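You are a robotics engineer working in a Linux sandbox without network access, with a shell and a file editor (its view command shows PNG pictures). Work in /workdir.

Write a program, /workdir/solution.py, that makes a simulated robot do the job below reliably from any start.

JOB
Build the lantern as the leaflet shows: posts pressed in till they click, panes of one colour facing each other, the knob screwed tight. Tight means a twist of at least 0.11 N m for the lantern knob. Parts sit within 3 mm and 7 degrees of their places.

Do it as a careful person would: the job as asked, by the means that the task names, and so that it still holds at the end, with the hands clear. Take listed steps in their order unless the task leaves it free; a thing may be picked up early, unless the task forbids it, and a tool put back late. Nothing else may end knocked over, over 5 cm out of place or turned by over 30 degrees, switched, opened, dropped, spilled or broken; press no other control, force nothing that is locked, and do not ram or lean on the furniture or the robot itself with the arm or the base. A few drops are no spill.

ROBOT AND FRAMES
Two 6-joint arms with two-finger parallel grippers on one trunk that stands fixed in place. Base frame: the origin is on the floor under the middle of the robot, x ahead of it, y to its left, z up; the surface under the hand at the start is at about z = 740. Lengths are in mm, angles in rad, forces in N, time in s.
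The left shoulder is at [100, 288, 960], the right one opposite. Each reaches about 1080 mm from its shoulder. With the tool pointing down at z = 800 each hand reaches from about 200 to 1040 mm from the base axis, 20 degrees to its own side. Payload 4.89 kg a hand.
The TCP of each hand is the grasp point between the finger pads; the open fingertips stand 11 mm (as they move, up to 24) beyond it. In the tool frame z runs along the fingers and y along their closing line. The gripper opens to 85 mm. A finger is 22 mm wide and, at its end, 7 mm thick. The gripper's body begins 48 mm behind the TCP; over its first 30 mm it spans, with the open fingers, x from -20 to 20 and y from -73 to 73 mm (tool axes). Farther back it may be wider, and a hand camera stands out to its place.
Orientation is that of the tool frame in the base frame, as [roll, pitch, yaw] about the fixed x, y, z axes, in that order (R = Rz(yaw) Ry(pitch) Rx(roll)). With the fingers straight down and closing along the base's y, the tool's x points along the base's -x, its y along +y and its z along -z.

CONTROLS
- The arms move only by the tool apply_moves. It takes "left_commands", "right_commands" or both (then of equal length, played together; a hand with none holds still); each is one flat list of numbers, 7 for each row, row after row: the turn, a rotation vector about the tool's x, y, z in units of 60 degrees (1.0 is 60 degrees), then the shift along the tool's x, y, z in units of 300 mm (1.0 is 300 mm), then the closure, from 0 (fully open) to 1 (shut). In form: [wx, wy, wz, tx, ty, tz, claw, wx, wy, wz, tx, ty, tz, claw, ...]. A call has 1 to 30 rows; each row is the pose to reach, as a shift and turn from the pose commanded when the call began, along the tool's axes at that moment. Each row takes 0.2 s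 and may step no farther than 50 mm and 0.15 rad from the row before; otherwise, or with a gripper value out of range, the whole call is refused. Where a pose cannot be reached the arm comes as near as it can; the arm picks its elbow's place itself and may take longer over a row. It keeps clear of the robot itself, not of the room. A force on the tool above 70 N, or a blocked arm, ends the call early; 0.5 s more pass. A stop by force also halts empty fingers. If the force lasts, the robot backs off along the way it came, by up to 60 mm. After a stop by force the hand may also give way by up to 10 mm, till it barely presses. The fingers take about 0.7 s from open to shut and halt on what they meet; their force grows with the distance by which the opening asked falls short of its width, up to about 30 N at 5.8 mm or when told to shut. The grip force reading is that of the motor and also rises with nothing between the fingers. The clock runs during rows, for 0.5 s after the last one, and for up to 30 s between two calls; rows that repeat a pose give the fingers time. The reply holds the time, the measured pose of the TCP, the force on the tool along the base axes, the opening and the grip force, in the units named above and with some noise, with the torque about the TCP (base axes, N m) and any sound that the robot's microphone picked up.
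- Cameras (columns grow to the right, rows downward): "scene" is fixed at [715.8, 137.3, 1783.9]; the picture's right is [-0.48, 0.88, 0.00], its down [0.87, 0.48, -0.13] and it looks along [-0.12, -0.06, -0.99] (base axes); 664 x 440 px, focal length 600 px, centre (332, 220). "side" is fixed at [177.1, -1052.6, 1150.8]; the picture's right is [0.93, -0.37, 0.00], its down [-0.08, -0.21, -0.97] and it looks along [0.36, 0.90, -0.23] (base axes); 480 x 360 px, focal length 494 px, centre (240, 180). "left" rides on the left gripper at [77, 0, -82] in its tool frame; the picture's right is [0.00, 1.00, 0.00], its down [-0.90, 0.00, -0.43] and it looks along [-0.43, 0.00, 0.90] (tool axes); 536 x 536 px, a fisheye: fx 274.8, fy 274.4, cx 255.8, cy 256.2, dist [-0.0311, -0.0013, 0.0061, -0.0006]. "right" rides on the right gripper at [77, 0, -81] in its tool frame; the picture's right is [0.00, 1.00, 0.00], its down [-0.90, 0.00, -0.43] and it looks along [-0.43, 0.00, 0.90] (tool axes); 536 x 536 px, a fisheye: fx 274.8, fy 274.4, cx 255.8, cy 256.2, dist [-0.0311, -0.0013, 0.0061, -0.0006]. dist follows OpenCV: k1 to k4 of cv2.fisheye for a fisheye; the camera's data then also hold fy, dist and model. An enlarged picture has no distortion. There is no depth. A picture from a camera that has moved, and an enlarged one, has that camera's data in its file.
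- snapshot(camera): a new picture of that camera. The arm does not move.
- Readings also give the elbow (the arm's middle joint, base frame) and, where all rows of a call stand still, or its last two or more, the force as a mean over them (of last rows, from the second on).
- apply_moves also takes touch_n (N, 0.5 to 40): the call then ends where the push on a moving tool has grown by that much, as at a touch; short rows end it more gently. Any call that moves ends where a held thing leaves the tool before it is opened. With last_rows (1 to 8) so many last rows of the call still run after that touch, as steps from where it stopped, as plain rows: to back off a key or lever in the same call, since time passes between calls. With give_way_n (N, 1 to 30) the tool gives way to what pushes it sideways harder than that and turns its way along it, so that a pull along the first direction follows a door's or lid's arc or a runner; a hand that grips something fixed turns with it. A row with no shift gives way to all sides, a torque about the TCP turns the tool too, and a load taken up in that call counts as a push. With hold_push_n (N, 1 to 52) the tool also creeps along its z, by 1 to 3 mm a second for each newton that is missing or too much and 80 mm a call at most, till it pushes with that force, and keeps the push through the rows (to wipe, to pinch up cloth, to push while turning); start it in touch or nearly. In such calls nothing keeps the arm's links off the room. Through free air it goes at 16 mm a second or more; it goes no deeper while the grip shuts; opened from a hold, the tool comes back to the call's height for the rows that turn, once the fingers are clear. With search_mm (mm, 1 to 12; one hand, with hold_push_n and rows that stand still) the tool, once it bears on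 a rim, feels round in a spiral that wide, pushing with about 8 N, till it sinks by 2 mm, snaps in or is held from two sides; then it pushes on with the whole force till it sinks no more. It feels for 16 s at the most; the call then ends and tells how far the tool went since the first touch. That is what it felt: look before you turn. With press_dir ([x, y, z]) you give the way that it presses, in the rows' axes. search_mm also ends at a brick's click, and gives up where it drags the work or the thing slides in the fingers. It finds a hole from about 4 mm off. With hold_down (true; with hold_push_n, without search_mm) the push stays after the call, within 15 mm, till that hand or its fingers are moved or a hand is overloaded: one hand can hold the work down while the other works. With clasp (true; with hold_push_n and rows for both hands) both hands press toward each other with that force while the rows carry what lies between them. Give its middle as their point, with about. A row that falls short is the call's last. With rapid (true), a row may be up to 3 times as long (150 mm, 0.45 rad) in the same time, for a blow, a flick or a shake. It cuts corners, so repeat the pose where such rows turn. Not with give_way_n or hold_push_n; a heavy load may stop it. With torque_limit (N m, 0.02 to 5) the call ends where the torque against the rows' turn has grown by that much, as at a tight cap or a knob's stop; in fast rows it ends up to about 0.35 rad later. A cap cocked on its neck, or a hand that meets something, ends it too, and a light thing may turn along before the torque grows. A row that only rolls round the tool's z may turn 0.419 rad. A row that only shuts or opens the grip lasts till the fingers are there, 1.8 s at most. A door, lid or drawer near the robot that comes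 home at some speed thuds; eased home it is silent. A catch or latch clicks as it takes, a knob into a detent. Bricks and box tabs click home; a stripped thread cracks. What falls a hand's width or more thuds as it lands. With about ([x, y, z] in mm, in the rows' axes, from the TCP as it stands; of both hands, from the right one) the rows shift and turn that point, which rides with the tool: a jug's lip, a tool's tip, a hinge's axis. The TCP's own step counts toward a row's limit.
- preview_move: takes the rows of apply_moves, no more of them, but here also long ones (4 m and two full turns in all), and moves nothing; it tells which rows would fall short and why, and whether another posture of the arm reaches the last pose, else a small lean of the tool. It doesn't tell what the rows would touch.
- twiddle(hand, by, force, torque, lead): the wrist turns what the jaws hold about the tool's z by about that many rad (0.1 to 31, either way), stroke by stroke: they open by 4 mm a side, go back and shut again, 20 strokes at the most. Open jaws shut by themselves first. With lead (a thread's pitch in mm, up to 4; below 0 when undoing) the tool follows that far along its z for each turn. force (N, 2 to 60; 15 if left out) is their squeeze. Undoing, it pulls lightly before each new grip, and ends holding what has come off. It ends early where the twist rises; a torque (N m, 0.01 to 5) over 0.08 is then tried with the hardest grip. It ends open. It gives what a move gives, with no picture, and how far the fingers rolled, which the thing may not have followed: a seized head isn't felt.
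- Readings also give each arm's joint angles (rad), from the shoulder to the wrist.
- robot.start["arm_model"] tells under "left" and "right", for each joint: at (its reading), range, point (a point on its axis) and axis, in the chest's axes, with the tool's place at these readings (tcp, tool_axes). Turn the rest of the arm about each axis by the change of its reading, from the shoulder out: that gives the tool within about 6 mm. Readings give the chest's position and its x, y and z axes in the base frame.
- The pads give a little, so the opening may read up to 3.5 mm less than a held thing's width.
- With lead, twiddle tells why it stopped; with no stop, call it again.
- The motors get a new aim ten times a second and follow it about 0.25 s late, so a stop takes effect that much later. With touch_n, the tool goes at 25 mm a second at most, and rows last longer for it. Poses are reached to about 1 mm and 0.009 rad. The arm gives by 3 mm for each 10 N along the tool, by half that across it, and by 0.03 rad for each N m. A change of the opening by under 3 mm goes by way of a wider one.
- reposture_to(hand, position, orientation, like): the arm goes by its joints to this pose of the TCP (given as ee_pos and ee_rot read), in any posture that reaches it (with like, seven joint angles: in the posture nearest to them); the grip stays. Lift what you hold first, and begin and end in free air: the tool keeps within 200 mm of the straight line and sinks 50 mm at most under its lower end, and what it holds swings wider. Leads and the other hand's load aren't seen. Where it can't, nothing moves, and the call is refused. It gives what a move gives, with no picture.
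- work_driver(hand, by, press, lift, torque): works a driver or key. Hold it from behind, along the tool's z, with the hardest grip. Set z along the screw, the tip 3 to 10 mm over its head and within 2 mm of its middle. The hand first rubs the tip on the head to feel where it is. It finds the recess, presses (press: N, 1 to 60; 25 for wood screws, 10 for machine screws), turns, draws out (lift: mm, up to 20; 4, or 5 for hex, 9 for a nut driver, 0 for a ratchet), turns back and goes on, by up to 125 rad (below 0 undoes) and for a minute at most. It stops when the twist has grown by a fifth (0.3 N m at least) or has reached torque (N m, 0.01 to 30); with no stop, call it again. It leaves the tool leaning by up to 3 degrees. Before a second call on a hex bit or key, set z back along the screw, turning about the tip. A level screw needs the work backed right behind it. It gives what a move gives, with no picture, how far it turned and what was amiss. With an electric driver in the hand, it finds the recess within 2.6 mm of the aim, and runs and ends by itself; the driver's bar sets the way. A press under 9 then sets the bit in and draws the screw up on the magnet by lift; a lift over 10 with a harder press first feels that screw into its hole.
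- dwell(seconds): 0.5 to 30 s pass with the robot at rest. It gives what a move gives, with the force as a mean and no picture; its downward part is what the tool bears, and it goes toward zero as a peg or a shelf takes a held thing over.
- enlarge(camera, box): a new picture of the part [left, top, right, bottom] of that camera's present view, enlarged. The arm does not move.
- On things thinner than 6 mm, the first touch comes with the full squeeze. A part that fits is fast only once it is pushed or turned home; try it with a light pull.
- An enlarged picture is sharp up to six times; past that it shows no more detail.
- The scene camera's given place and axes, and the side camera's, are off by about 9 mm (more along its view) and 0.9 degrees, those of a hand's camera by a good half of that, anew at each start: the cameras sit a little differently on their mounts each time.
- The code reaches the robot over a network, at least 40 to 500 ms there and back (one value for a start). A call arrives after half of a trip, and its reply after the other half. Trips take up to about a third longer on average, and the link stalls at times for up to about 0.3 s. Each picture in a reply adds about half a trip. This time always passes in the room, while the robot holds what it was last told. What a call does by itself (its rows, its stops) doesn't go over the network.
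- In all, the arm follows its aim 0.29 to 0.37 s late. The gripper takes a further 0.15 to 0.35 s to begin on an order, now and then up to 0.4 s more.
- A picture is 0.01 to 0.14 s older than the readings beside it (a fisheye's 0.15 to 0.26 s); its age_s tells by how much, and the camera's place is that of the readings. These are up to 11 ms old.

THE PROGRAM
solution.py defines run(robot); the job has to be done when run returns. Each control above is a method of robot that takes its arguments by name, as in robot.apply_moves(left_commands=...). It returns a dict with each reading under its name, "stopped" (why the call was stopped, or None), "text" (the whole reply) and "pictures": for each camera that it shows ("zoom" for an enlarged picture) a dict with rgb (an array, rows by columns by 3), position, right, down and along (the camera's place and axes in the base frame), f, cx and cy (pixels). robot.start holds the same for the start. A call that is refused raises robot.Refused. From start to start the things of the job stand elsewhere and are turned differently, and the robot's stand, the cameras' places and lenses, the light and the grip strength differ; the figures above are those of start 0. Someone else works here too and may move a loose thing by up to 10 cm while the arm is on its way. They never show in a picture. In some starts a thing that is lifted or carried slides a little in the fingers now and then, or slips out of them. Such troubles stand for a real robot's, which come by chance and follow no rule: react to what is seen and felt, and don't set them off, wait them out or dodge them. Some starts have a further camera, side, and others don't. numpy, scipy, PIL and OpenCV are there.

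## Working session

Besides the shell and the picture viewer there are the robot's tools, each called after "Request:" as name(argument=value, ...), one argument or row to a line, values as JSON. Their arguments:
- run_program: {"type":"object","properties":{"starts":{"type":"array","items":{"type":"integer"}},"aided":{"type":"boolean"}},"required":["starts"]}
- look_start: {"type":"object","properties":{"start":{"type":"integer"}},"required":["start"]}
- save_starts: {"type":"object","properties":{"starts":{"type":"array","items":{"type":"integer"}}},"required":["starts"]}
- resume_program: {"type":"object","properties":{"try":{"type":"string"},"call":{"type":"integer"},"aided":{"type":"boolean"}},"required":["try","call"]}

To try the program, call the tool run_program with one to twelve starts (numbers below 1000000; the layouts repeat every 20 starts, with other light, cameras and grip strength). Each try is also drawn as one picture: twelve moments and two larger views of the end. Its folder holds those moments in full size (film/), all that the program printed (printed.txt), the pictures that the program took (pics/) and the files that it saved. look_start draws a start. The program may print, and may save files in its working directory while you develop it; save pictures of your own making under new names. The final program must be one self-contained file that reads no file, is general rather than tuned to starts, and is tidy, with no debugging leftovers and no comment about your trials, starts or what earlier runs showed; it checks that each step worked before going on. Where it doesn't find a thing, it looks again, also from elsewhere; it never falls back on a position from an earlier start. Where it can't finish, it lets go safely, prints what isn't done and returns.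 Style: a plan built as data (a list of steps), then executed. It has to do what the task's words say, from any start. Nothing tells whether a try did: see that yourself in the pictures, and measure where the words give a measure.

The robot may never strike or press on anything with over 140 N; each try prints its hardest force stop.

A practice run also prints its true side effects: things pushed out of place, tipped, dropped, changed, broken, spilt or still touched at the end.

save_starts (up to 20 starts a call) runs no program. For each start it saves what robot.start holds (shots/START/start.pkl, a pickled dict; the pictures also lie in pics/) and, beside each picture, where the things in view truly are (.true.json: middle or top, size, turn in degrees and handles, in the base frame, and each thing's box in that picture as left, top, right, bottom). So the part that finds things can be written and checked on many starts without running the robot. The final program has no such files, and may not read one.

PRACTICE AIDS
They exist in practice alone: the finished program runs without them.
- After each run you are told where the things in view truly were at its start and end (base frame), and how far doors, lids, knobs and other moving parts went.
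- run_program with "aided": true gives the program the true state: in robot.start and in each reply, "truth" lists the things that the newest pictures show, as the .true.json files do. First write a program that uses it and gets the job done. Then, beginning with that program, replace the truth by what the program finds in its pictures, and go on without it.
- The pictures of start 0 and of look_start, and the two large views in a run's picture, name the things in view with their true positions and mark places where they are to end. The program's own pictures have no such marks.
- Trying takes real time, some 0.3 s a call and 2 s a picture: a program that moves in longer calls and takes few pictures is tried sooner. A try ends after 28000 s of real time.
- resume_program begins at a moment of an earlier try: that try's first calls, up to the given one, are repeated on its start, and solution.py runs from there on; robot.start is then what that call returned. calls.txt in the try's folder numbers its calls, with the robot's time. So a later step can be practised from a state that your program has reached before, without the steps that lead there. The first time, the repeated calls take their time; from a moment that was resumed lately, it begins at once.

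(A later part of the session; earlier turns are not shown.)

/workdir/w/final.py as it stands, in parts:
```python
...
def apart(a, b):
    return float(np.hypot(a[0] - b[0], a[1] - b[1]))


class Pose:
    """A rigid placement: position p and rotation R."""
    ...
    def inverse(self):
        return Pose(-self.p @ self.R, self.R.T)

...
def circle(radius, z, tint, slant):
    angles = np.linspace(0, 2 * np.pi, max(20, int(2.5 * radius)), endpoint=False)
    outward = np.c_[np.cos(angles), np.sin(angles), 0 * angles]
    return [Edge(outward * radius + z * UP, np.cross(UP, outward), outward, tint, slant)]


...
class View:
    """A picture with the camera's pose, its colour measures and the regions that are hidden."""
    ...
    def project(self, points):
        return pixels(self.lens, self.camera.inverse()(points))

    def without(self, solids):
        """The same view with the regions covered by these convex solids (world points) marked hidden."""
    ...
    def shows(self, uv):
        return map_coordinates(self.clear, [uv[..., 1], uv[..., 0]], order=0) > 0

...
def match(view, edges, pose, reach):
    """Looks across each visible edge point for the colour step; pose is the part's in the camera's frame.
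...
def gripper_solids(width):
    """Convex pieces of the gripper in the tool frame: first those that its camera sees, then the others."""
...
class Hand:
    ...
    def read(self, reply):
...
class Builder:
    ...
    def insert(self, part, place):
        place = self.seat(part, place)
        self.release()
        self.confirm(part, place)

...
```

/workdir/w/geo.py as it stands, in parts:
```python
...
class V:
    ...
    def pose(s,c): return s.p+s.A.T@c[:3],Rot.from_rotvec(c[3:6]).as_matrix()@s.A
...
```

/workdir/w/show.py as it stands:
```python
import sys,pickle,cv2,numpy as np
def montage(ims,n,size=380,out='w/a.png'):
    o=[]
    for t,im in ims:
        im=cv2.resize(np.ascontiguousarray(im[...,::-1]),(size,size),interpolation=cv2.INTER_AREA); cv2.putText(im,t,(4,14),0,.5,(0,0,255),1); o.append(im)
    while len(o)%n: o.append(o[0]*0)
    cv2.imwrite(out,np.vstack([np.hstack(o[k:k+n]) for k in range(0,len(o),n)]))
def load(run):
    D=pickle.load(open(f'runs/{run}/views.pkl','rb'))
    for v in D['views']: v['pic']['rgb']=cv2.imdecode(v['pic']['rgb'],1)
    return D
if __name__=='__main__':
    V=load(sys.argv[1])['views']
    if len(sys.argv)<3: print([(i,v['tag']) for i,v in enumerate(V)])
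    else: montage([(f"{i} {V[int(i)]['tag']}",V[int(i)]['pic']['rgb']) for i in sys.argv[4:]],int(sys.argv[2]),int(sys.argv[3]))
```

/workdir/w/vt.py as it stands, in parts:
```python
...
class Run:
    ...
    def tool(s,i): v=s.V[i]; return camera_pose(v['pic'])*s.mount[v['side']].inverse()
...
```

Request:
run_program(
  starts=[31,32,33,34,35,36,37,38,39],
  aided=true,
)

```text
start 31: the program ran to its end; ended at 100 s after 59 calls; force stops 0; side effects: none; picture: runs/014_start31/film.png
truly, at the start (base frame, mm): lantern base middle [653.0, 43.0, 755.0], turned 1.0 degrees; candle dish middle [534.0, -1.0, 748.0], turned -27.0 degrees; beeswax candle middle [411.0, -257.0, 769.0], turned 57.0 degrees; orange pane middle [606.0, 281.0, 794.0], turned -67.0 degrees; orange pane middle [690.0, 318.0, 794.0], turned -67.0 degrees; green pane middle [648.0, 300.0, 794.0], turned -67.0 degrees; green pane middle [733.0, 336.0, 794.0], turned -67.0 degrees; lantern frame middle [695.0, -189.0, 746.0], turned -175.0 degrees; lantern hood middle [457.0, 138.0, 769.0], turned -36.0 degrees; lantern post middle [563.0, 176.0, 806.0], turned -90.0 degrees; lantern post middle [609.0, 175.0, 806.0], turned -90.0 degrees; lantern post middle [655.0, 175.0, 806.0], turned -90.0 degrees; lantern post middle [701.0, 175.0, 806.0], turned -90.0 degrees; lantern knob middle [397.0, -82.0, 754.0], turned 140.0 degrees; pane holder middle [669.0, 309.0, 752.0], turned 23.0 degrees; carousel vane middle [536.0, -373.0, 763.0], turned 90.0 degrees
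truly, at the end (base frame, mm): lantern base middle [653.0, 43.0, 755.0], turned 1.0 degrees; candle dish middle [534.0, -1.0, 748.0], turned -27.0 degrees; beeswax candle middle [411.0, -257.0, 769.0], turned 57.0 degrees; orange pane middle [606.0, 281.0, 794.0], turned -67.0 degrees; orange pane middle [690.0, 318.0, 794.0], turned -67.0 degrees; green pane middle [648.0, 300.0, 794.0], turned -67.0 degrees; green pane middle [733.0, 336.0, 794.0], turned -67.0 degrees; lantern frame middle [695.0, -189.0, 746.0], turned -175.0 degrees; lantern hood middle [457.0, 138.0, 769.0], turned -36.0 degrees; lantern post middle [563.0, 176.0, 806.0], turned -90.0 degrees; lantern post middle [609.0, 175.0, 806.0], turned -90.0 degrees; lantern post middle [655.0, 175.0, 806.0], turned -90.0 degrees; lantern post middle [701.0, 175.0, 806.0], turned -90.0 degrees; lantern knob middle [397.0, -82.0, 754.0], turned 140.0 degrees; carousel vane middle [488.0, -373.0, 763.0], turned 90.0 degrees; carousel vane middle [536.0, -373.0, 763.0], turned 90.0 degrees
The lantern is built.

start 32: the program ran to its end; ended at 107 s after 68 calls; force stops 0; side effects: none; picture: runs/014_start32/film.png
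truly, at the start (base frame, mm): lantern base middle [478.0, -74.0, 755.0], turned 80.0 degrees; candle dish middle [316.0, 42.0, 748.0], turned 24.0 degrees; beeswax candle middle [597.0, -116.0, 769.0], turned 81.0 degrees; orange pane middle [468.0, 238.0, 794.0], turned -109.0 degrees; orange pane middle [555.0, 208.0, 794.0], turned -109.0 degrees; green pane middle [511.0, 223.0, 794.0], turned -109.0 degrees; green pane middle [598.0, 194.0, 794.0], turned -109.0 degrees; lantern frame middle [526.0, -272.0, 746.0], turned 36.0 degrees; lantern hood middle [358.0, -353.0, 769.0], turned 168.0 degrees; lantern post middle [518.0, 59.0, 806.0], turned -94.0 degrees; lantern post middle [564.0, 55.0, 806.0], turned -94.0 degrees; lantern post middle [610.0, 52.0, 806.0], turned -94.0 degrees; lantern post middle [656.0, 48.0, 806.0], turned -94.0 degrees; lantern knob middle [340.0, -58.0, 754.0], turned -156.0 degrees; lantern leaflet middle [800.0, -128.0, 873.0], turned -88.0 degrees; post holder middle [587.0, 54.0, 748.0], turned -4.0 degrees
truly, at the end (base frame, mm): lantern base middle [478.0, -74.0, 755.0], turned 80.0 degrees; candle dish middle [316.0, 42.0, 748.0], turned 24.0 degrees; beeswax candle middle [597.0, -116.0, 769.0], turned 81.0 degrees; orange pane middle [468.0, 238.0, 794.0], turned -109.0 degrees; orange pane middle [555.0, 208.0, 794.0], turned -109.0 degrees; green pane middle [511.0, 223.0, 794.0], turned -109.0 degrees; green pane middle [598.0, 194.0, 794.0], turned -109.0 degrees; lantern frame middle [526.0, -272.0, 746.0], turned 36.0 degrees; lantern hood middle [358.0, -353.0, 769.0], turned 168.0 degrees; lantern post middle [518.0, 59.0, 806.0], turned -94.0 degrees; lantern post middle [564.0, 55.0, 806.0], turned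 -94.0 degrees; lantern post middle [610.0, 52.0, 806.0], turned -94.0 degrees; lantern post middle [656.0, 48.0, 806.0], turned -94.0 degrees; lantern knob middle [340.0, -58.0, 754.0], turned -156.0 degrees; carousel vane middle [484.0, -473.0, 763.0], turned 90.0 degrees; carousel vane middle [436.0, -473.0, 763.0], turned 90.0 degrees
The lantern is built.

start 33: the program ran to its end; ended at 173 s after 84 calls; force stops 0; side effects: none; picture: runs/014_start33/film.png
truly, at the start (base frame, mm): lantern base middle [732.0, -1.0, 755.0], turned -162.0 degrees; candle dish middle [504.0, -141.0, 748.0], turned 0.0 degrees; beeswax candle middle [737.0, -332.0, 769.0], turned 91.0 degrees; orange pane middle [562.0, 231.0, 794.0], turned -64.0 degrees; orange pane middle [645.0, 270.0, 794.0], turned -64.0 degrees; green pane middle [603.0, 251.0, 794.0], turned -64.0 degrees; green pane middle [686.0, 290.0, 794.0], turned -64.0 degrees; lantern frame middle [660.0, -222.0, 746.0], turned -97.0 degrees; lantern hood middle [555.0, 0.0, 769.0], turned -76.0 degrees; lantern post middle [590.0, 130.0, 806.0], turned -91.0 degrees; lantern post middle [636.0, 129.0, 806.0], turned -91.0 degrees; lantern post middle [682.0, 128.0, 806.0], turned -91.0 degrees; lantern post middle [728.0, 127.0, 806.0], turned -91.0 degrees; lantern knob middle [539.0, -214.0, 754.0], turned -119.0 degrees; pane holder middle [624.0, 261.0, 752.0], turned 26.0 degrees; carousel vane middle [634.0, -423.0, 763.0], turned 90.0 degrees
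truly, at the end (base frame, mm): lantern base middle [732.0, -1.0, 755.0], turned -162.0 degrees; candle dish middle [504.0, -141.0, 748.0], turned 0.0 degrees; beeswax candle middle [737.0, -332.0, 769.0], turned 91.0 degrees; orange pane middle [562.0, 231.0, 794.0], turned -64.0 degrees; orange pane middle [645.0, 270.0, 794.0], turned -64.0 degrees; green pane middle [603.0, 251.0, 794.0], turned -64.0 degrees; green pane middle [686.0, 290.0, 794.0], turned -64.0 degrees; lantern frame middle [660.0, -222.0, 746.0], turned -97.0 degrees; lantern hood middle [555.0, 0.0, 769.0], turned -76.0 degrees; lantern post middle [590.0, 130.0, 806.0], turned -91.0 degrees; lantern post middle [636.0, 129.0, 806.0], turned -91.0 degrees; lantern post middle [682.0, 128.0, 806.0], turned -91.0 degrees; lantern post middle [728.0, 127.0, 806.0], turned -91.0 degrees; lantern knob middle [539.0, -214.0, 754.0], turned -119.0 degrees; carousel vane middle [538.0, -423.0, 763.0], turned 90.0 degrees; carousel vane middle [586.0, -423.0, 763.0], turned 90.0 degrees
tune the left camera: the left hand cannot reach [786. -57. 988.]
tune the left camera: the left hand cannot reach [786. -57. 988.]
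tune the left camera: the left hand cannot reach [786. -57. 988.]
tune the left camera: the left hand cannot reach [786. -57. 988.]
Not done: tune the left camera; looks

start 34: the program ran to its end; ended at 110 s after 61 calls; force stops 0; side effects: none; picture: runs/014_start34/film.png
truly, at the start (base frame, mm): lantern base middle [612.0, -79.0, 755.0], turned -8.0 degrees; candle dish middle [392.0, -69.0, 748.0], turned -39.0 degrees; beeswax candle middle [370.0, -202.0, 769.0], turned -125.0 degrees; orange pane middle [340.0, 186.0, 794.0], turned -78.0 degrees; orange pane middle [430.0, 205.0, 794.0], turned -78.0 degrees; green pane middle [385.0, 196.0, 794.0], turned -78.0 degrees; green pane middle [475.0, 215.0, 794.0], turned -78.0 degrees; lantern frame middle [608.0, -304.0, 746.0], turned 12.0 degrees; lantern hood middle [413.0, -366.0, 769.0], turned 97.0 degrees; lantern post middle [517.0, 43.0, 806.0], turned -84.0 degrees; lantern post middle [563.0, 48.0, 806.0], turned -84.0 degrees; lantern post middle [608.0, 53.0, 806.0], turned -84.0 degrees; lantern post middle [654.0, 58.0, 806.0], turned -84.0 degrees; lantern knob middle [453.0, -182.0, 754.0], turned -120.0 degrees; lantern leaflet middle [823.0, -61.0, 873.0], turned -89.0 degrees; pane holder middle [407.0, 201.0, 752.0], turned 12.0 degrees
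truly, at the end (base frame, mm): lantern base middle [612.0, -79.0, 755.0], turned -8.0 degrees; candle dish middle [392.0, -69.0, 748.0], turned -39.0 degrees; beeswax candle middle [370.0, -202.0, 769.0], turned -125.0 degrees; orange pane middle [340.0, 186.0, 794.0], turned -78.0 degrees; orange pane middle [430.0, 205.0, 794.0], turned -78.0 degrees; green pane middle [385.0, 196.0, 794.0], turned -78.0 degrees; green pane middle [475.0, 215.0, 794.0], turned -78.0 degrees; lantern frame middle [608.0, -304.0, 746.0], turned 12.0 degrees; lantern hood middle [413.0, -366.0, 769.0], turned 97.0 degrees; lantern post middle [517.0, 43.0, 806.0], turned -84.0 degrees; lantern post middle [563.0, 48.0, 806.0], turned -84.0 degrees; lantern post middle [608.0, 53.0, 806.0], turned -84.0 degrees; lantern post middle [654.0, 58.0, 806.0], turned -84.0 degrees; lantern knob middle [453.0, -182.0, 754.0], turned -120.0 degrees; carousel vane middle [484.0, -473.0, 763.0], turned 90.0 degrees; carousel vane middle [436.0, -473.0, 763.0], turned 90.0 degrees
The lantern is built.

start 35: the program ran to its end; ended at 93 s after 63 calls; force stops 0; side effects: none; picture: runs/014_start35/film.png
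truly, at the start (base frame, mm): lantern base middle [709.0, 23.0, 755.0], turned -91.0 degrees; candle dish middle [521.0, 77.0, 748.0], turned -17.0 degrees; beeswax candle middle [469.0, -58.0, 769.0], turned 63.0 degrees; orange pane middle [507.0, 313.0, 794.0], turned -83.0 degrees; orange pane middle [599.0, 324.0, 794.0], turned -83.0 degrees; green pane middle [553.0, 318.0, 794.0], turned -83.0 degrees; green pane middle [645.0, 329.0, 794.0], turned -83.0 degrees; lantern frame middle [764.0, -204.0, 746.0], turned -83.0 degrees; lantern hood middle [555.0, -20.0, 769.0], turned 179.0 degrees; lantern post middle [589.0, 162.0, 806.0], turned -73.0 degrees; lantern post middle [633.0, 175.0, 806.0], turned -73.0 degrees; lantern post middle [677.0, 189.0, 806.0], turned -73.0 degrees; lantern post middle [721.0, 203.0, 806.0], turned -73.0 degrees; lantern knob middle [595.0, -284.0, 754.0], turned 167.0 degrees; pane holder middle [576.0, 321.0, 752.0], turned 7.0 degrees; carousel vane middle [538.0, -373.0, 763.0], turned 90.0 degrees
truly, at the end (base frame, mm): lantern base middle [709.0, 23.0, 755.0], turned -91.0 degrees; candle dish middle [521.0, 77.0, 748.0], turned -17.0 degrees; beeswax candle middle [469.0, -58.0, 769.0], turned 63.0 degrees; orange pane middle [507.0, 313.0, 794.0], turned -83.0 degrees; orange pane middle [599.0, 324.0, 794.0], turned -83.0 degrees; green pane middle [553.0, 318.0, 794.0], turned -83.0 degrees; green pane middle [645.0, 329.0, 794.0], turned -83.0 degrees; lantern frame middle [764.0, -204.0, 746.0], turned -83.0 degrees; lantern hood middle [555.0, -20.0, 769.0], turned 179.0 degrees; lantern post middle [589.0, 162.0, 806.0], turned -73.0 degrees; lantern post middle [633.0, 175.0, 806.0], turned -73.0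 degrees; lantern post middle [677.0, 189.0, 806.0], turned -73.0 degrees; lantern post middle [721.0, 203.0, 806.0], turned -73.0 degrees; lantern knob middle [595.0, -284.0, 754.0], turned 167.0 degrees; carousel vane middle [538.0, -373.0, 763.0], turned 90.0 degrees; carousel vane middle [586.0, -373.0, 763.0], turned 90.0 degrees
The lantern is built.

start 36: the program ran to its end; ended at 85 s after 57 calls; force stops 0; side effects: none; picture: runs/014_start36/film.png
truly, at the start (base frame, mm): lantern base middle [736.0, -7.0, 755.0], turned -41.0 degrees; candle dish middle [467.0, 25.0, 748.0], turned -38.0 degrees; beeswax candle middle [560.0, -81.0, 769.0], turned 147.0 degrees; orange pane middle [549.0, 220.0, 794.0], turned -79.0 degrees; orange pane middle [640.0, 238.0, 794.0], turned -79.0 degrees; green pane middle [595.0, 229.0, 794.0], turned -79.0 degrees; green pane middle [685.0, 247.0, 794.0], turned -79.0 degrees; lantern frame middle [758.0, -244.0, 746.0], turned -110.0 degrees; lantern hood middle [573.0, -183.0, 769.0], turned 122.0 degrees; lantern post middle [599.0, 125.0, 806.0], turned -90.0 degrees; lantern post middle [645.0, 125.0, 806.0], turned -90.0 degrees; lantern post middle [691.0, 125.0, 806.0], turned -90.0 degrees; lantern post middle [737.0, 125.0, 806.0], turned -90.0 degrees; lantern knob middle [453.0, -170.0, 754.0], turned -85.0 degrees; pane holder middle [617.0, 234.0, 752.0], turned 11.0 degrees; carousel vane middle [538.0, -423.0, 763.0], turned 90.0 degrees
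truly, at the end (base frame, mm): lantern base middle [736.0, -7.0, 755.0], turned -41.0 degrees; candle dish middle [467.0, 25.0, 748.0], turned -38.0 degrees; beeswax candle middle [560.0, -81.0, 769.0], turned 147.0 degrees; orange pane middle [549.0, 220.0, 794.0], turned -79.0 degrees; orange pane middle [640.0, 238.0, 794.0], turned -79.0 degrees; green pane middle [595.0, 229.0, 794.0], turned -79.0 degrees; green pane middle [685.0, 247.0, 794.0], turned -79.0 degrees; lantern frame middle [758.0, -244.0, 746.0], turned -110.0 degrees; lantern hood middle [573.0, -183.0, 769.0], turned 122.0 degrees; lantern post middle [599.0, 125.0, 806.0], turned -90.0 degrees; lantern post middle [645.0, 125.0, 806.0], turned -90.0 degrees; lantern post middle [691.0, 125.0, 806.0], turned -90.0 degrees; lantern post middle [737.0, 125.0, 806.0], turned -90.0 degrees; lantern knob middle [453.0, -170.0, 754.0], turned -85.0 degrees; carousel vane middle [538.0, -423.0, 763.0], turned 90.0 degrees; carousel vane middle [586.0, -423.0, 763.0], turned 90.0 degrees
tune the right camera: the right hand cannot reach [784.  50. 989.]
tune the right camera: the right hand cannot reach [784.  50. 989.]
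tune the right camera: the right hand cannot reach [784.  50. 989.]
tune the right camera: the right hand cannot reach [784.  50. 989.]
Not done: tune the right camera; looks; tune the left camera; looks

start 37: the program ran to its end; ended at 104 s after 65 calls; force stops 0; side effects: none; picture: runs/014_start37/film.png
truly, at the start (base frame, mm): lantern base middle [628.0, -55.0, 755.0], turned -92.0 degrees; candle dish middle [814.0, -93.0, 748.0], turned -125.0 degrees; beeswax candle middle [518.0, 102.0, 769.0], turned -99.0 degrees; orange pane middle [635.0, 207.0, 794.0], turned -72.0 degrees; orange pane middle [722.0, 235.0, 794.0], turned -72.0 degrees; green pane middle [678.0, 221.0, 794.0], turned -72.0 degrees; green pane middle [766.0, 249.0, 794.0], turned -72.0 degrees; lantern frame middle [744.0, -280.0, 746.0], turned 65.0 degrees; lantern hood middle [473.0, -71.0, 769.0], turned -7.0 degrees; lantern post middle [630.0, 79.0, 806.0], turned -98.0 degrees; lantern post middle [676.0, 72.0, 806.0], turned -98.0 degrees; lantern post middle [721.0, 66.0, 806.0], turned -98.0 degrees; lantern post middle [767.0, 59.0, 806.0], turned -98.0 degrees; lantern knob middle [465.0, -351.0, 754.0], turned 66.0 degrees; pane holder middle [700.0, 228.0, 752.0], turned 18.0 degrees; post holder middle [699.0, 69.0, 748.0], turned -8.0 degrees
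truly, at the end (base frame, mm): lantern base middle [628.0, -55.0, 755.0], turned -92.0 degrees; candle dish middle [814.0, -93.0, 748.0], turned -125.0 degrees; beeswax candle middle [518.0, 102.0, 769.0], turned -99.0 degrees; orange pane middle [635.0, 207.0, 794.0], turned -72.0 degrees; orange pane middle [722.0, 235.0, 794.0], turned -72.0 degrees; green pane middle [678.0, 221.0, 794.0], turned -72.0 degrees; green pane middle [766.0, 249.0, 794.0], turned -72.0 degrees; lantern frame middle [744.0, -280.0, 746.0], turned 65.0 degrees; lantern hood middle [473.0, -71.0, 769.0], turned -7.0 degrees; lantern post middle [630.0, 79.0, 806.0], turned -98.0 degrees; lantern post middle [676.0, 72.0, 806.0], turned -98.0 degrees; lantern post middle [721.0, 66.0, 806.0], turned -98.0 degrees; lantern post middle [767.0, 59.0, 806.0], turned -98.0 degrees; lantern knob middle [465.0, -351.0, 754.0], turned 66.0 degrees; carousel vane middle [538.0, -473.0, 763.0], turned 90.0 degrees; carousel vane middle [586.0, -473.0, 763.0], turned 90.0 degrees
The lantern is built.

start 38: the program ran to its end; ended at 118 s after 61 calls; force stops 0; side effects: none; picture: runs/014_start38/film.png
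truly, at the start (base frame, mm): lantern base middle [343.0, -87.0, 755.0], turned -4.0 degrees; candle dish middle [402.0, 145.0, 748.0], turned -47.0 degrees; beeswax candle middle [305.0, -213.0, 769.0], turned 133.0 degrees; orange pane middle [501.0, 182.0, 794.0], turned -68.0 degrees; orange pane middle [586.0, 217.0, 794.0], turned -68.0 degrees; green pane middle [544.0, 199.0, 794.0], turned -68.0 degrees; green pane middle [629.0, 234.0, 794.0], turned -68.0 degrees; lantern frame middle [681.0, -306.0, 746.0], turned -167.0 degrees; lantern hood middle [371.0, -338.0, 769.0], turned 33.0 degrees; lantern post middle [471.0, -7.0, 806.0], turned -114.0 degrees; lantern post middle [513.0, -26.0, 806.0], turned -114.0 degrees; lantern post middle [555.0, -45.0, 806.0], turned -114.0 degrees; lantern post middle [597.0, -64.0, 806.0], turned -114.0 degrees; lantern knob middle [486.0, -139.0, 754.0], turned -112.0 degrees; pane holder middle [565.0, 208.0, 752.0], turned 22.0 degrees; lantern leaflet middle [799.0, 36.0, 873.0], turned -85.0 degrees
truly, at the end (base frame, mm): lantern base middle [343.0, -87.0, 755.0], turned -4.0 degrees; candle dish middle [402.0, 145.0, 748.0], turned -47.0 degrees; beeswax candle middle [305.0, -213.0, 769.0], turned 133.0 degrees; orange pane middle [501.0, 182.0, 794.0], turned -68.0 degrees; orange pane middle [586.0, 217.0, 794.0], turned -68.0 degrees; green pane middle [544.0, 199.0, 794.0], turned -68.0 degrees; green pane middle [629.0, 234.0, 794.0], turned -68.0 degrees; lantern frame middle [681.0, -306.0, 746.0], turned -167.0 degrees; lantern hood middle [371.0, -338.0, 769.0], turned 33.0 degrees; lantern post middle [471.0, -7.0, 806.0], turned -114.0 degrees; lantern post middle [513.0, -26.0, 806.0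], turned -114.0 degrees; lantern post middle [555.0, -45.0, 806.0], turned -114.0 degrees; lantern post middle [597.0, -64.0, 806.0], turned -114.0 degrees; lantern knob middle [486.0, -139.0, 754.0], turned -112.0 degrees; carousel vane middle [484.0, -473.0, 763.0], turned 90.0 degrees; carousel vane middle [436.0, -473.0, 763.0], turned 90.0 degrees
The lantern is built.

start 39: the program ran to its end; ended at 143 s after 84 calls; force stops 0; side effects: none; picture: runs/014_start39/film.png
truly, at the start (base frame, mm): lantern base middle [481.0, 7.0, 755.0], turned -85.0 degrees; candle dish middle [647.0, 22.0, 748.0], turned 136.0 degrees; beeswax candle middle [343.0, 112.0, 769.0], turned -14.0 degrees; orange pane middle [448.0, 286.0, 794.0], turned -98.0 degrees; orange pane middle [539.0, 273.0, 794.0], turned -98.0 degrees; green pane middle [493.0, 280.0, 794.0], turned -98.0 degrees; green pane middle [584.0, 267.0, 794.0], turned -98.0 degrees; lantern frame middle [551.0, -286.0, 746.0], turned 171.0 degrees; lantern hood middle [342.0, -301.0, 769.0], turned 12.0 degrees; lantern post middle [443.0, 122.0, 806.0], turned -80.0 degrees; lantern post middle [489.0, 129.0, 806.0], turned -80.0 degrees; lantern post middle [534.0, 137.0, 806.0], turned -80.0 degrees; lantern post middle [579.0, 145.0, 806.0], turned -80.0 degrees; lantern knob middle [499.0, -133.0, 754.0], turned -120.0 degrees; pane holder middle [516.0, 276.0, 752.0], turned -8.0 degrees; lantern leaflet middle [806.0, -25.0, 873.0], turned -90.0 degrees
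truly, at the end (base frame, mm): lantern base middle [481.0, 7.0, 755.0], turned -85.0 degrees; candle dish middle [647.0, 22.0, 748.0], turned 136.0 degrees; beeswax candle middle [343.0, 112.0, 769.0], turned -14.0 degrees; orange pane middle [448.0, 286.0, 794.0], turned -98.0 degrees; orange pane middle [539.0, 273.0, 794.0], turned -98.0 degrees; green pane middle [493.0, 280.0, 794.0], turned -98.0 degrees; green pane middle [584.0, 267.0, 794.0], turned -98.0 degrees; lantern frame middle [551.0, -286.0, 746.0], turned 171.0 degrees; lantern hood middle [342.0, -301.0, 769.0], turned 12.0 degrees; lantern post middle [443.0, 122.0, 806.0], turned -80.0 degrees; lantern post middle [489.0, 129.0, 806.0], turned -80.0 degrees; lantern post middle [534.0, 137.0, 806.0], turned -80.0 degrees; lantern post middle [579.0, 145.0, 806.0], turned -80.0 degrees; lantern knob middle [499.0, -133.0, 754.0], turned -120.0 degrees; carousel vane middle [484.0, -423.0, 763.0], turned 90.0 degrees; carousel vane middle [436.0, -423.0, 763.0], turned 90.0 degrees
tune the right camera: the right camera's views of the base disagree
tune the right camera: the right camera's views of the base disagree
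tune the right camera: the right camera's views of the base disagree
tune the right camera: the right camera's views of the base disagree
Not done: tune the right camera; looks; tune the left camera; looks
```

```bash
cd /workdir; for r in runs/01[234]_*; do echo $r $(grep -h calib $r/log.txt | sed 's/.*q0/q0/; s/\[[^]]*\]//' | tr '\n' ' '); done; grep -h "#.*apply" runs/013_start23/log.txt runs/014_start3[36]/log.txt | cut -c1-230 | sed -n '1,3p;8,9p'; grep -l "#.*apply" runs/01[234]*/log.txt; head -12 runs/014_start39/log.txt; python3 -c "
import pickle;S=pickle.load(open('shots/0/start.pkl','rb'))
m=S['arm_model']['right']
print({k:v for k,v in m.items() if k!='joints'} if isinstance(m,dict) else '')
for j in (m['joints'] if 'joints' in m else m): print(j)
"
```

```text
runs/012_start20 q0.90 true(-0.5 +1.0 +1.8 y+0.1 t0) q0.88 true(-0.2 +0.2 +1.2 y+0.1 t0)
runs/012_start27 q0.94 true(-0.4 +0.6 +1.6 y-0.2 t0) q0.91 true(+0.2 -0.3 +1.1 y-0.1 t0)
runs/013_start21 q0.83 true(-1.2 -0.1 +2.0 y-0.2 t0) q0.82 true(+0.2 +0.6 +0.2 y-0.2 t0)
runs/013_start22 q0.87 true(+0.4 -0.3 +1.8 y-0.0 t0) q0.85 true(-0.8 -0.8 +1.0 y-0.1 t0)
runs/013_start23
runs/013_start24 q0.88 true(+0.7 -0.1 +1.9 y+0.0 t0) q0.85 true(-0.0 -0.9 +0.6 y-0.1 t0)
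runs/013_start25 q0.85 true(-1.1 +0.9 +2.3 y+0.4 t0) q0.79 true(-0.5 +0.0 +1.5 y+0.4 t0)
runs/013_start26 q0.93 true(+0.1 +0.1 +1.3 y+0.4 t0) q0.90 true(-1.1 -0.2 -0.4 y+0.5 t0)
runs/013_start28 q0.91 true(-0.9 +0.6 +1.8 y+0.4 t0) q0.86 true(-0.4 -0.6 +0.8 y+0.3 t0)
runs/013_start29 q0.91 true(+0.3 -0.4 +2.0 y+0.2 t0) q0.90 true(-0.5 -0.0 +0.6 y+0.2 t0)
runs/013_start30 q0.95 true(-1.0 +0.7 +2.2 y-0.4 t0) q0.90 true(-0.3 -0.4 +1.2 y-0.4 t0)
runs/014_start31 q0.91 true(+0.7 +0.4 +1.3 y-0.3 t0) q0.87 true(-0.2 -0.5 +0.3 y-0.4 t0)
runs/014_start32 q0.91 true(-1.0 +0.7 +1.9 y+0.0 t0) q0.85 true(-0.1 +0.1 +0.2 y+0.0 t0)
runs/014_start33 q0.91 true(+0.5 -1.3 +1.2 y-0.4 t0)
runs/014_start34 q0.90 true(-1.2 -0.5 +1.7 y-0.2 t0) q0.87 true(-0.5 +0.6 +0.3 y-0.3 t0)
runs/014_start35 q0.88 true(+0.3 -0.4 +1.8 y+0.1 t0) q0.86 true(-1.1 -0.0 -0.0 y+0.2 t0)
runs/014_start36
runs/014_start37 q0.91 true(+0.6 +0.4 +1.5 y-0.2 t0) q0.91 true(-0.6 +0.4 +0.4 y-0.1 t0)
runs/014_start38 q0.86 true(-0.6 -1.0 +2.2 y+0.3 t0) q0.94 true(-0.9 +0.3 +0.6 y+0.4 t0)
runs/014_start39
      #4 6.5 apply_moves [774.2, 59.7, 1044.9] F [0.2, 0.3, 0.2] w 85.2 ['right hand out of reach, approached as far as the arm can: row 7 (row 7: joint 3 at its end (1 is at the shoulder); short by 9.0 m']
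      #16 20.8 apply_moves [778.7, 79.0, 986.2] F [0.2, -0.4, -0.3] w 85.2 ['right hand out of reach, approached as far as the arm can: row 4 (row 4: joint 3 at its end (1 is at the shoulder); short by 19.0 ']
      #18 22.7 apply_moves [777.4, 71.1, 1017.0] F [-1.0, 1.3, 0.1] w 85.2 ['right hand out of reach, approached as far as the arm can: row 2 (row 2: joint 3 at its end (1 is at the shoulder); short by 32.0 ']
      #55 115.2 apply_moves [787.3, -37.9, 986.6] F [-0.3, 0.0, 0.5] w 85.1 ['left hand out of reach, approached as far as the arm can: row 5 (row 5: joint 3 at its end (1 is at the shoulder); short by 20.0 m']
      #68 140.7 apply_moves [785.6, -38.0, 986.9] F [0.3, 0.1, 0.0] w 85.1 ['left hand out of reach, approached as far as the arm can: row 5 (row 5: joint 3 at its end (1 is at the shoulder); short by 19.0 m']
runs/012_start27/log.txt
runs/013_start23/log.txt
runs/014_start33/log.txt
runs/014_start35/log.txt
runs/014_start36/log.txt
find the base (#0 t=0)
  base v0 q0.69 [539.6 -287.4 740.0 y-9.5] true(-58.6 +294.4 +0.0 y+14.5 t0)
tune the right camera (#3 t=4.1)
  base v7 q0.69 [539.6 -287.5 740.0 y-9.5] true(-58.6 +294.5 +0.0 y+14.5 t0)
!! tune the right camera: the right camera's views of the base disagree
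  base v14 q0.69 [539.9 -287.3 740.0 y-9.5] true(-58.9 +294.3 +0.0 y+14.5 t0)
!! tune the right camera: the right camera's views of the base disagree
  base v21 q0.69 [539.7 -287.5 740.0 y-9.5] true(-58.7 +294.5 +0.0 y+14.5 t0)
!! tune the right camera: the right camera's views of the base disagree
  base v28 q0.69 [539.6 -287.3 740.0 y-9.5] true(-58.6 +294.3 +0.0 y+14.5 t0)
!! tune the right camera: the right camera's views of the base disagree
take the hands away (#82 t=139.5)
{'at': [0.42708, 0.30683, 0.0, 1.50814, 1.81549, 1.57097, 0.42691], 'range': [[-2.96706, 2.96706], [-1.65806, 1.95477], [0.0, 0.0], [0.03491, 2.86234], [-1.15192, 4.76475], [-2.96706, 2.96706], [-3.05433, 3.05433]], 'point': [[60.0, -420.0, 0.0], [2.8, -294.4, 0.0], [2.8, -294.4, 0.0], [174.0, -360.4, 405.1], [520.2, -202.9, 310.4], [467.6, -87.3, 310.4], [558.6, -45.9, 210.4]], 'axis': [[0.0, 0.0, 1.0], [-0.4142, 0.9102, 0.0], [0.0, 0.0, 0.0], [-0.4142, 0.9102, 0.0], [0.4142, -0.9102, 0.0], [-0.9102, -0.4142, -0.0006], [0.0006, 0.0001, -1.0]], 'slides': [False, False, False, False, False, False, False], 'tcp': [558.7, -45.9, 68.4], 'tool_axes': [[-1.0, -0.0002, -0.0006], [-0.0002, 1.0, 0.0001], [0.0006, 0.0001, -1.0]]}
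at
range
point
axis
slides
tcp
tool_axes
```

```bash
cd /workdir; python3 w/show.py 014_start39 4 380 0 1 2 3 4 5 6 7
```

```text
(no output)
```

View /workdir/w/a.png

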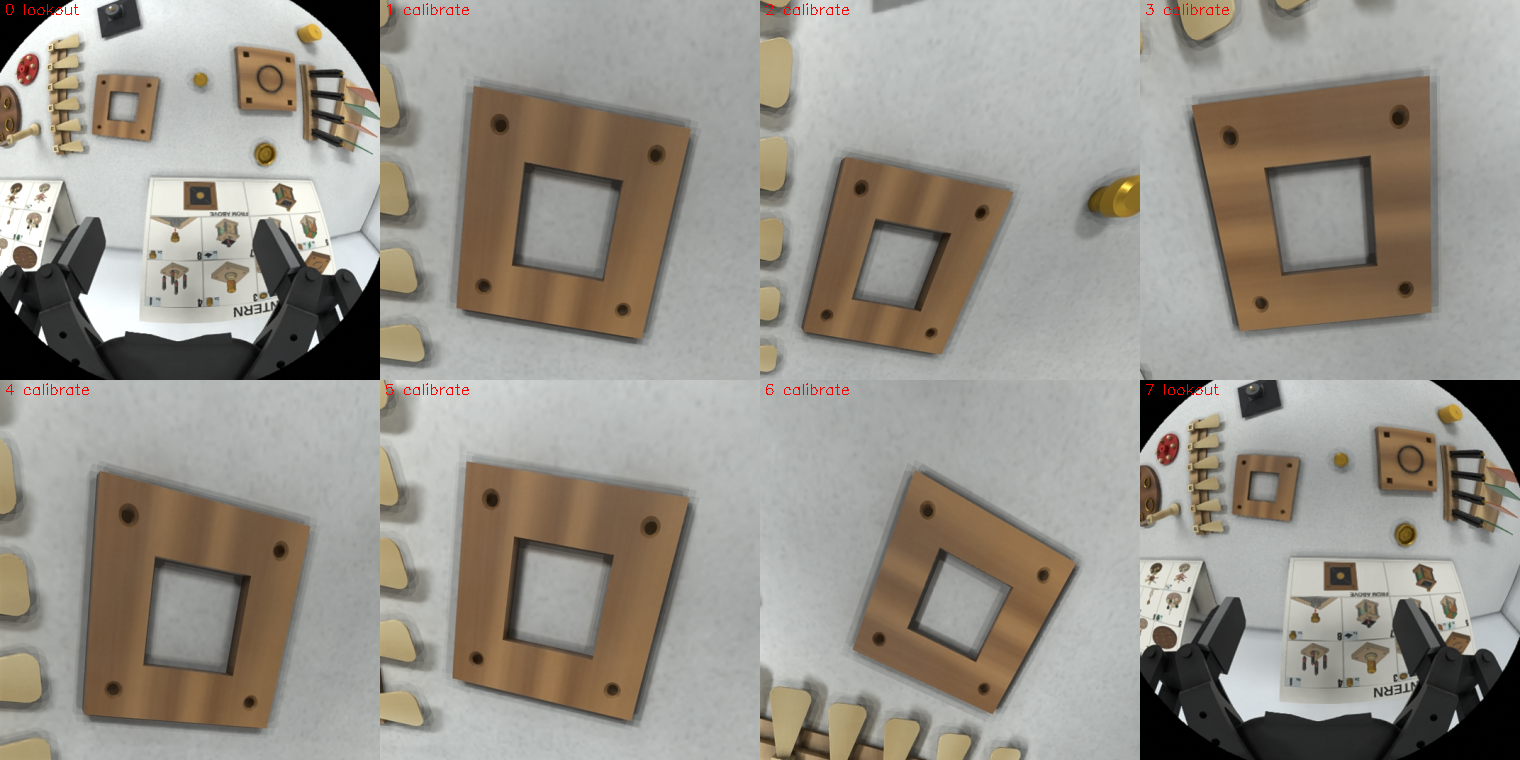

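```bash
cd /workdir; python3 - <<'E'
import pickle,numpy as np
for s in (0,3,7,13,16):
    S=pickle.load(open(f'shots/{s}/start.pkl','rb'))
    print(s,[ (k,S[k]) for k in S if k.startswith('chest')],S['arm_model']['left']['point'][0],S['left_ee_pos'])
E
cat > w/bench.py <<'E'
import sys,pickle,glob,time
sys.path.insert(0,'w')
exec(open('w/final.py').read())
from show import load,montage
def mkview(v):
    view=View(v['pic'],Pose(*v['camera']),v['white']); tool=Pose(*v['tool'])
    return view.without([tool(s) for s in gripper_solids(v['width'])[0]])
def truth(V):
    T=[]
    for v in V:
        T+=[t for t in v['truth'] if not any(u['name']==t['name'] and apart(u['centre'],t['centre'])<5 for u in T)]
    return T
def draw(view,edges,pose,img=None,col=(255,0,255)):
    img=view.lens['rgb'].copy() if img is None else img
    pts,spots,_,st=match(view,edges,view.camera.inverse()*pose,1.0)
    for u in view.project(pose(pts)): cv2.circle(img,tuple((u*16).astype(int)),12,col,-1,cv2.LINE_AA,4)
    return img
E
cat > w/t4.py <<'E'
exec(open('w/bench.py').read())
for run in ('012_start20','013_start25','014_start32','014_start38'):
    V=load(run)['views']; T=truth(V); L=[v for v in V if v['tag']=='looks']
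    for name,pts in (('candle',(0,0,50)),('dish',(0,0,10)),('knob',(0,0,26)),('base',(0,0,26)),('frame',(0,0,5))):
        t=[t for t in T if t['name'].endswith(name)][0]; o=[]
        for v in L[::3]:
            view=mkview(v); uv=view.project(np.array([[t['centre'][0]+a,t['centre'][1]+b,739+pts[2]] for a in (-7,0,7) for b in (-7,0,7)]))
            if view.shows(uv).all(): o.append(np.array([map_coordinates(view.rgb[...,c],uv.T[::-1],order=1).mean() for c in range(3)]).round(2))
        print(run,name,*o)
E
python3 w/t4.py
```

```text
0 [('chest position', [-0.1, -0.1, 960.0]), ('chest axes', [[1.0, 0.0, 0.0], [0.0, 1.0, 0.0], [0.0, 0.0, 1.0]])] [60.0, 420.0, 0.0] [643.9, 457.0, 1004.7]
3 [('chest position', [0.2, -0.0, 960.0]), ('chest axes', [[1.0, 0.0, 0.0], [0.0, 1.0, 0.0], [0.0, 0.0, 1.0]])] [60.0, 420.0, 0.0] [587.8, 539.4, 1041.4]
7 [('chest position', [-0.0, -0.0, 960.1]), ('chest axes', [[1.0, 0.0, 0.0], [0.0, 1.0, 0.0], [0.0, 0.0, 1.0]])] [60.0, 420.0, 0.0] [507.3, 461.5, 1055.2]
13 [('chest position', [0.1, 0.0, 960.1]), ('chest axes', [[1.0, 0.0, 0.0], [0.0, 1.0, 0.0], [0.0, 0.0, 1.0]])] [60.0, 420.0, 0.0] [547.4, 410.2, 1017.2]
16 [('chest position', [-0.1, -0.1, 959.9]), ('chest axes', [[1.0, 0.0, 0.0], [0.0, 1.0, 0.0], [0.0, 0.0, 1.0]])] [60.0, 420.0, 0.0] [669.5, 353.9, 1069.2]
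012_start20 candle [0.98 0.77 0.28] [1.18 0.94 0.36] [1.22 0.97 0.37] [1.28 1.03 0.48]
012_start20 dish [0.55 0.41 0.11] [0.55 0.4  0.11] [0.63 0.48 0.15] [0.8  0.61 0.2 ]
012_start20 knob [0.69 0.54 0.2 ] [0.76 0.61 0.25] [0.82 0.67 0.32] [0.82 0.66 0.28]
012_start20 base [0.65 0.47 0.31] [0.74 0.53 0.34] [0.78 0.57 0.37] [0.83 0.62 0.42]
012_start20 frame [0.88 0.87 0.87] [0.96 0.95 0.95] [1.   1.   0.99] [1.06 1.06 1.05]
013_start25 candle [1.15 0.93 0.49] [1.15 0.91 0.4 ] [1.04 0.81 0.32]
013_start25 dish [0.68 0.51 0.17] [0.61 0.46 0.14] [0.58 0.44 0.13] [0.79 0.6  0.19]
013_start25 knob [0.8  0.63 0.25] [0.85 0.7  0.34] [0.77 0.6  0.22] [0.79 0.61 0.2 ]
013_start25 base [0.78 0.57 0.38] [0.81 0.59 0.39] [0.75 0.54 0.35] [0.77 0.57 0.39]
013_start25 frame [1.07 1.06 1.06] [1.07 1.07 1.06] [0.94 0.94 0.93] [0.96 0.95 0.94]
014_start32 candle [0.99 0.77 0.29] [1.09 0.85 0.32] [1.27 0.99 0.38] [1.25 0.99 0.4 ]
014_start32 dish [0.6  0.45 0.13] [0.59 0.44 0.13] [1.31 1.04 0.36]
014_start32 knob [0.75 0.59 0.23] [0.74 0.58 0.23] [1.02 0.81 0.29]
014_start32 base [0.63 0.46 0.32] [0.7  0.51 0.34] [0.89 0.66 0.45] [0.96 0.78 0.61]
014_start32 frame [0.85 0.84 0.84] [0.99 0.97 0.97] [1.13 1.12 1.12] [1.11 1.11 1.1 ]
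014_start38 candle [1.15 0.9  0.37] [0.89 0.7  0.29]
014_start38 dish [0.66 0.49 0.14] [0.65 0.48 0.13] [0.61 0.47 0.15] [0.77 0.58 0.19]
014_start38 knob [0.76 0.59 0.2 ] [0.81 0.63 0.22] [0.74 0.58 0.21] [1.   0.79 0.31]
014_start38 base [0.83 0.63 0.46] [0.74 0.55 0.38] [0.68 0.52 0.39]
014_start38 frame [1.07 1.06 1.05] [1.12 1.11 1.1 ] [0.92 0.91 0.92] [0.91 0.9  0.9 ]
```

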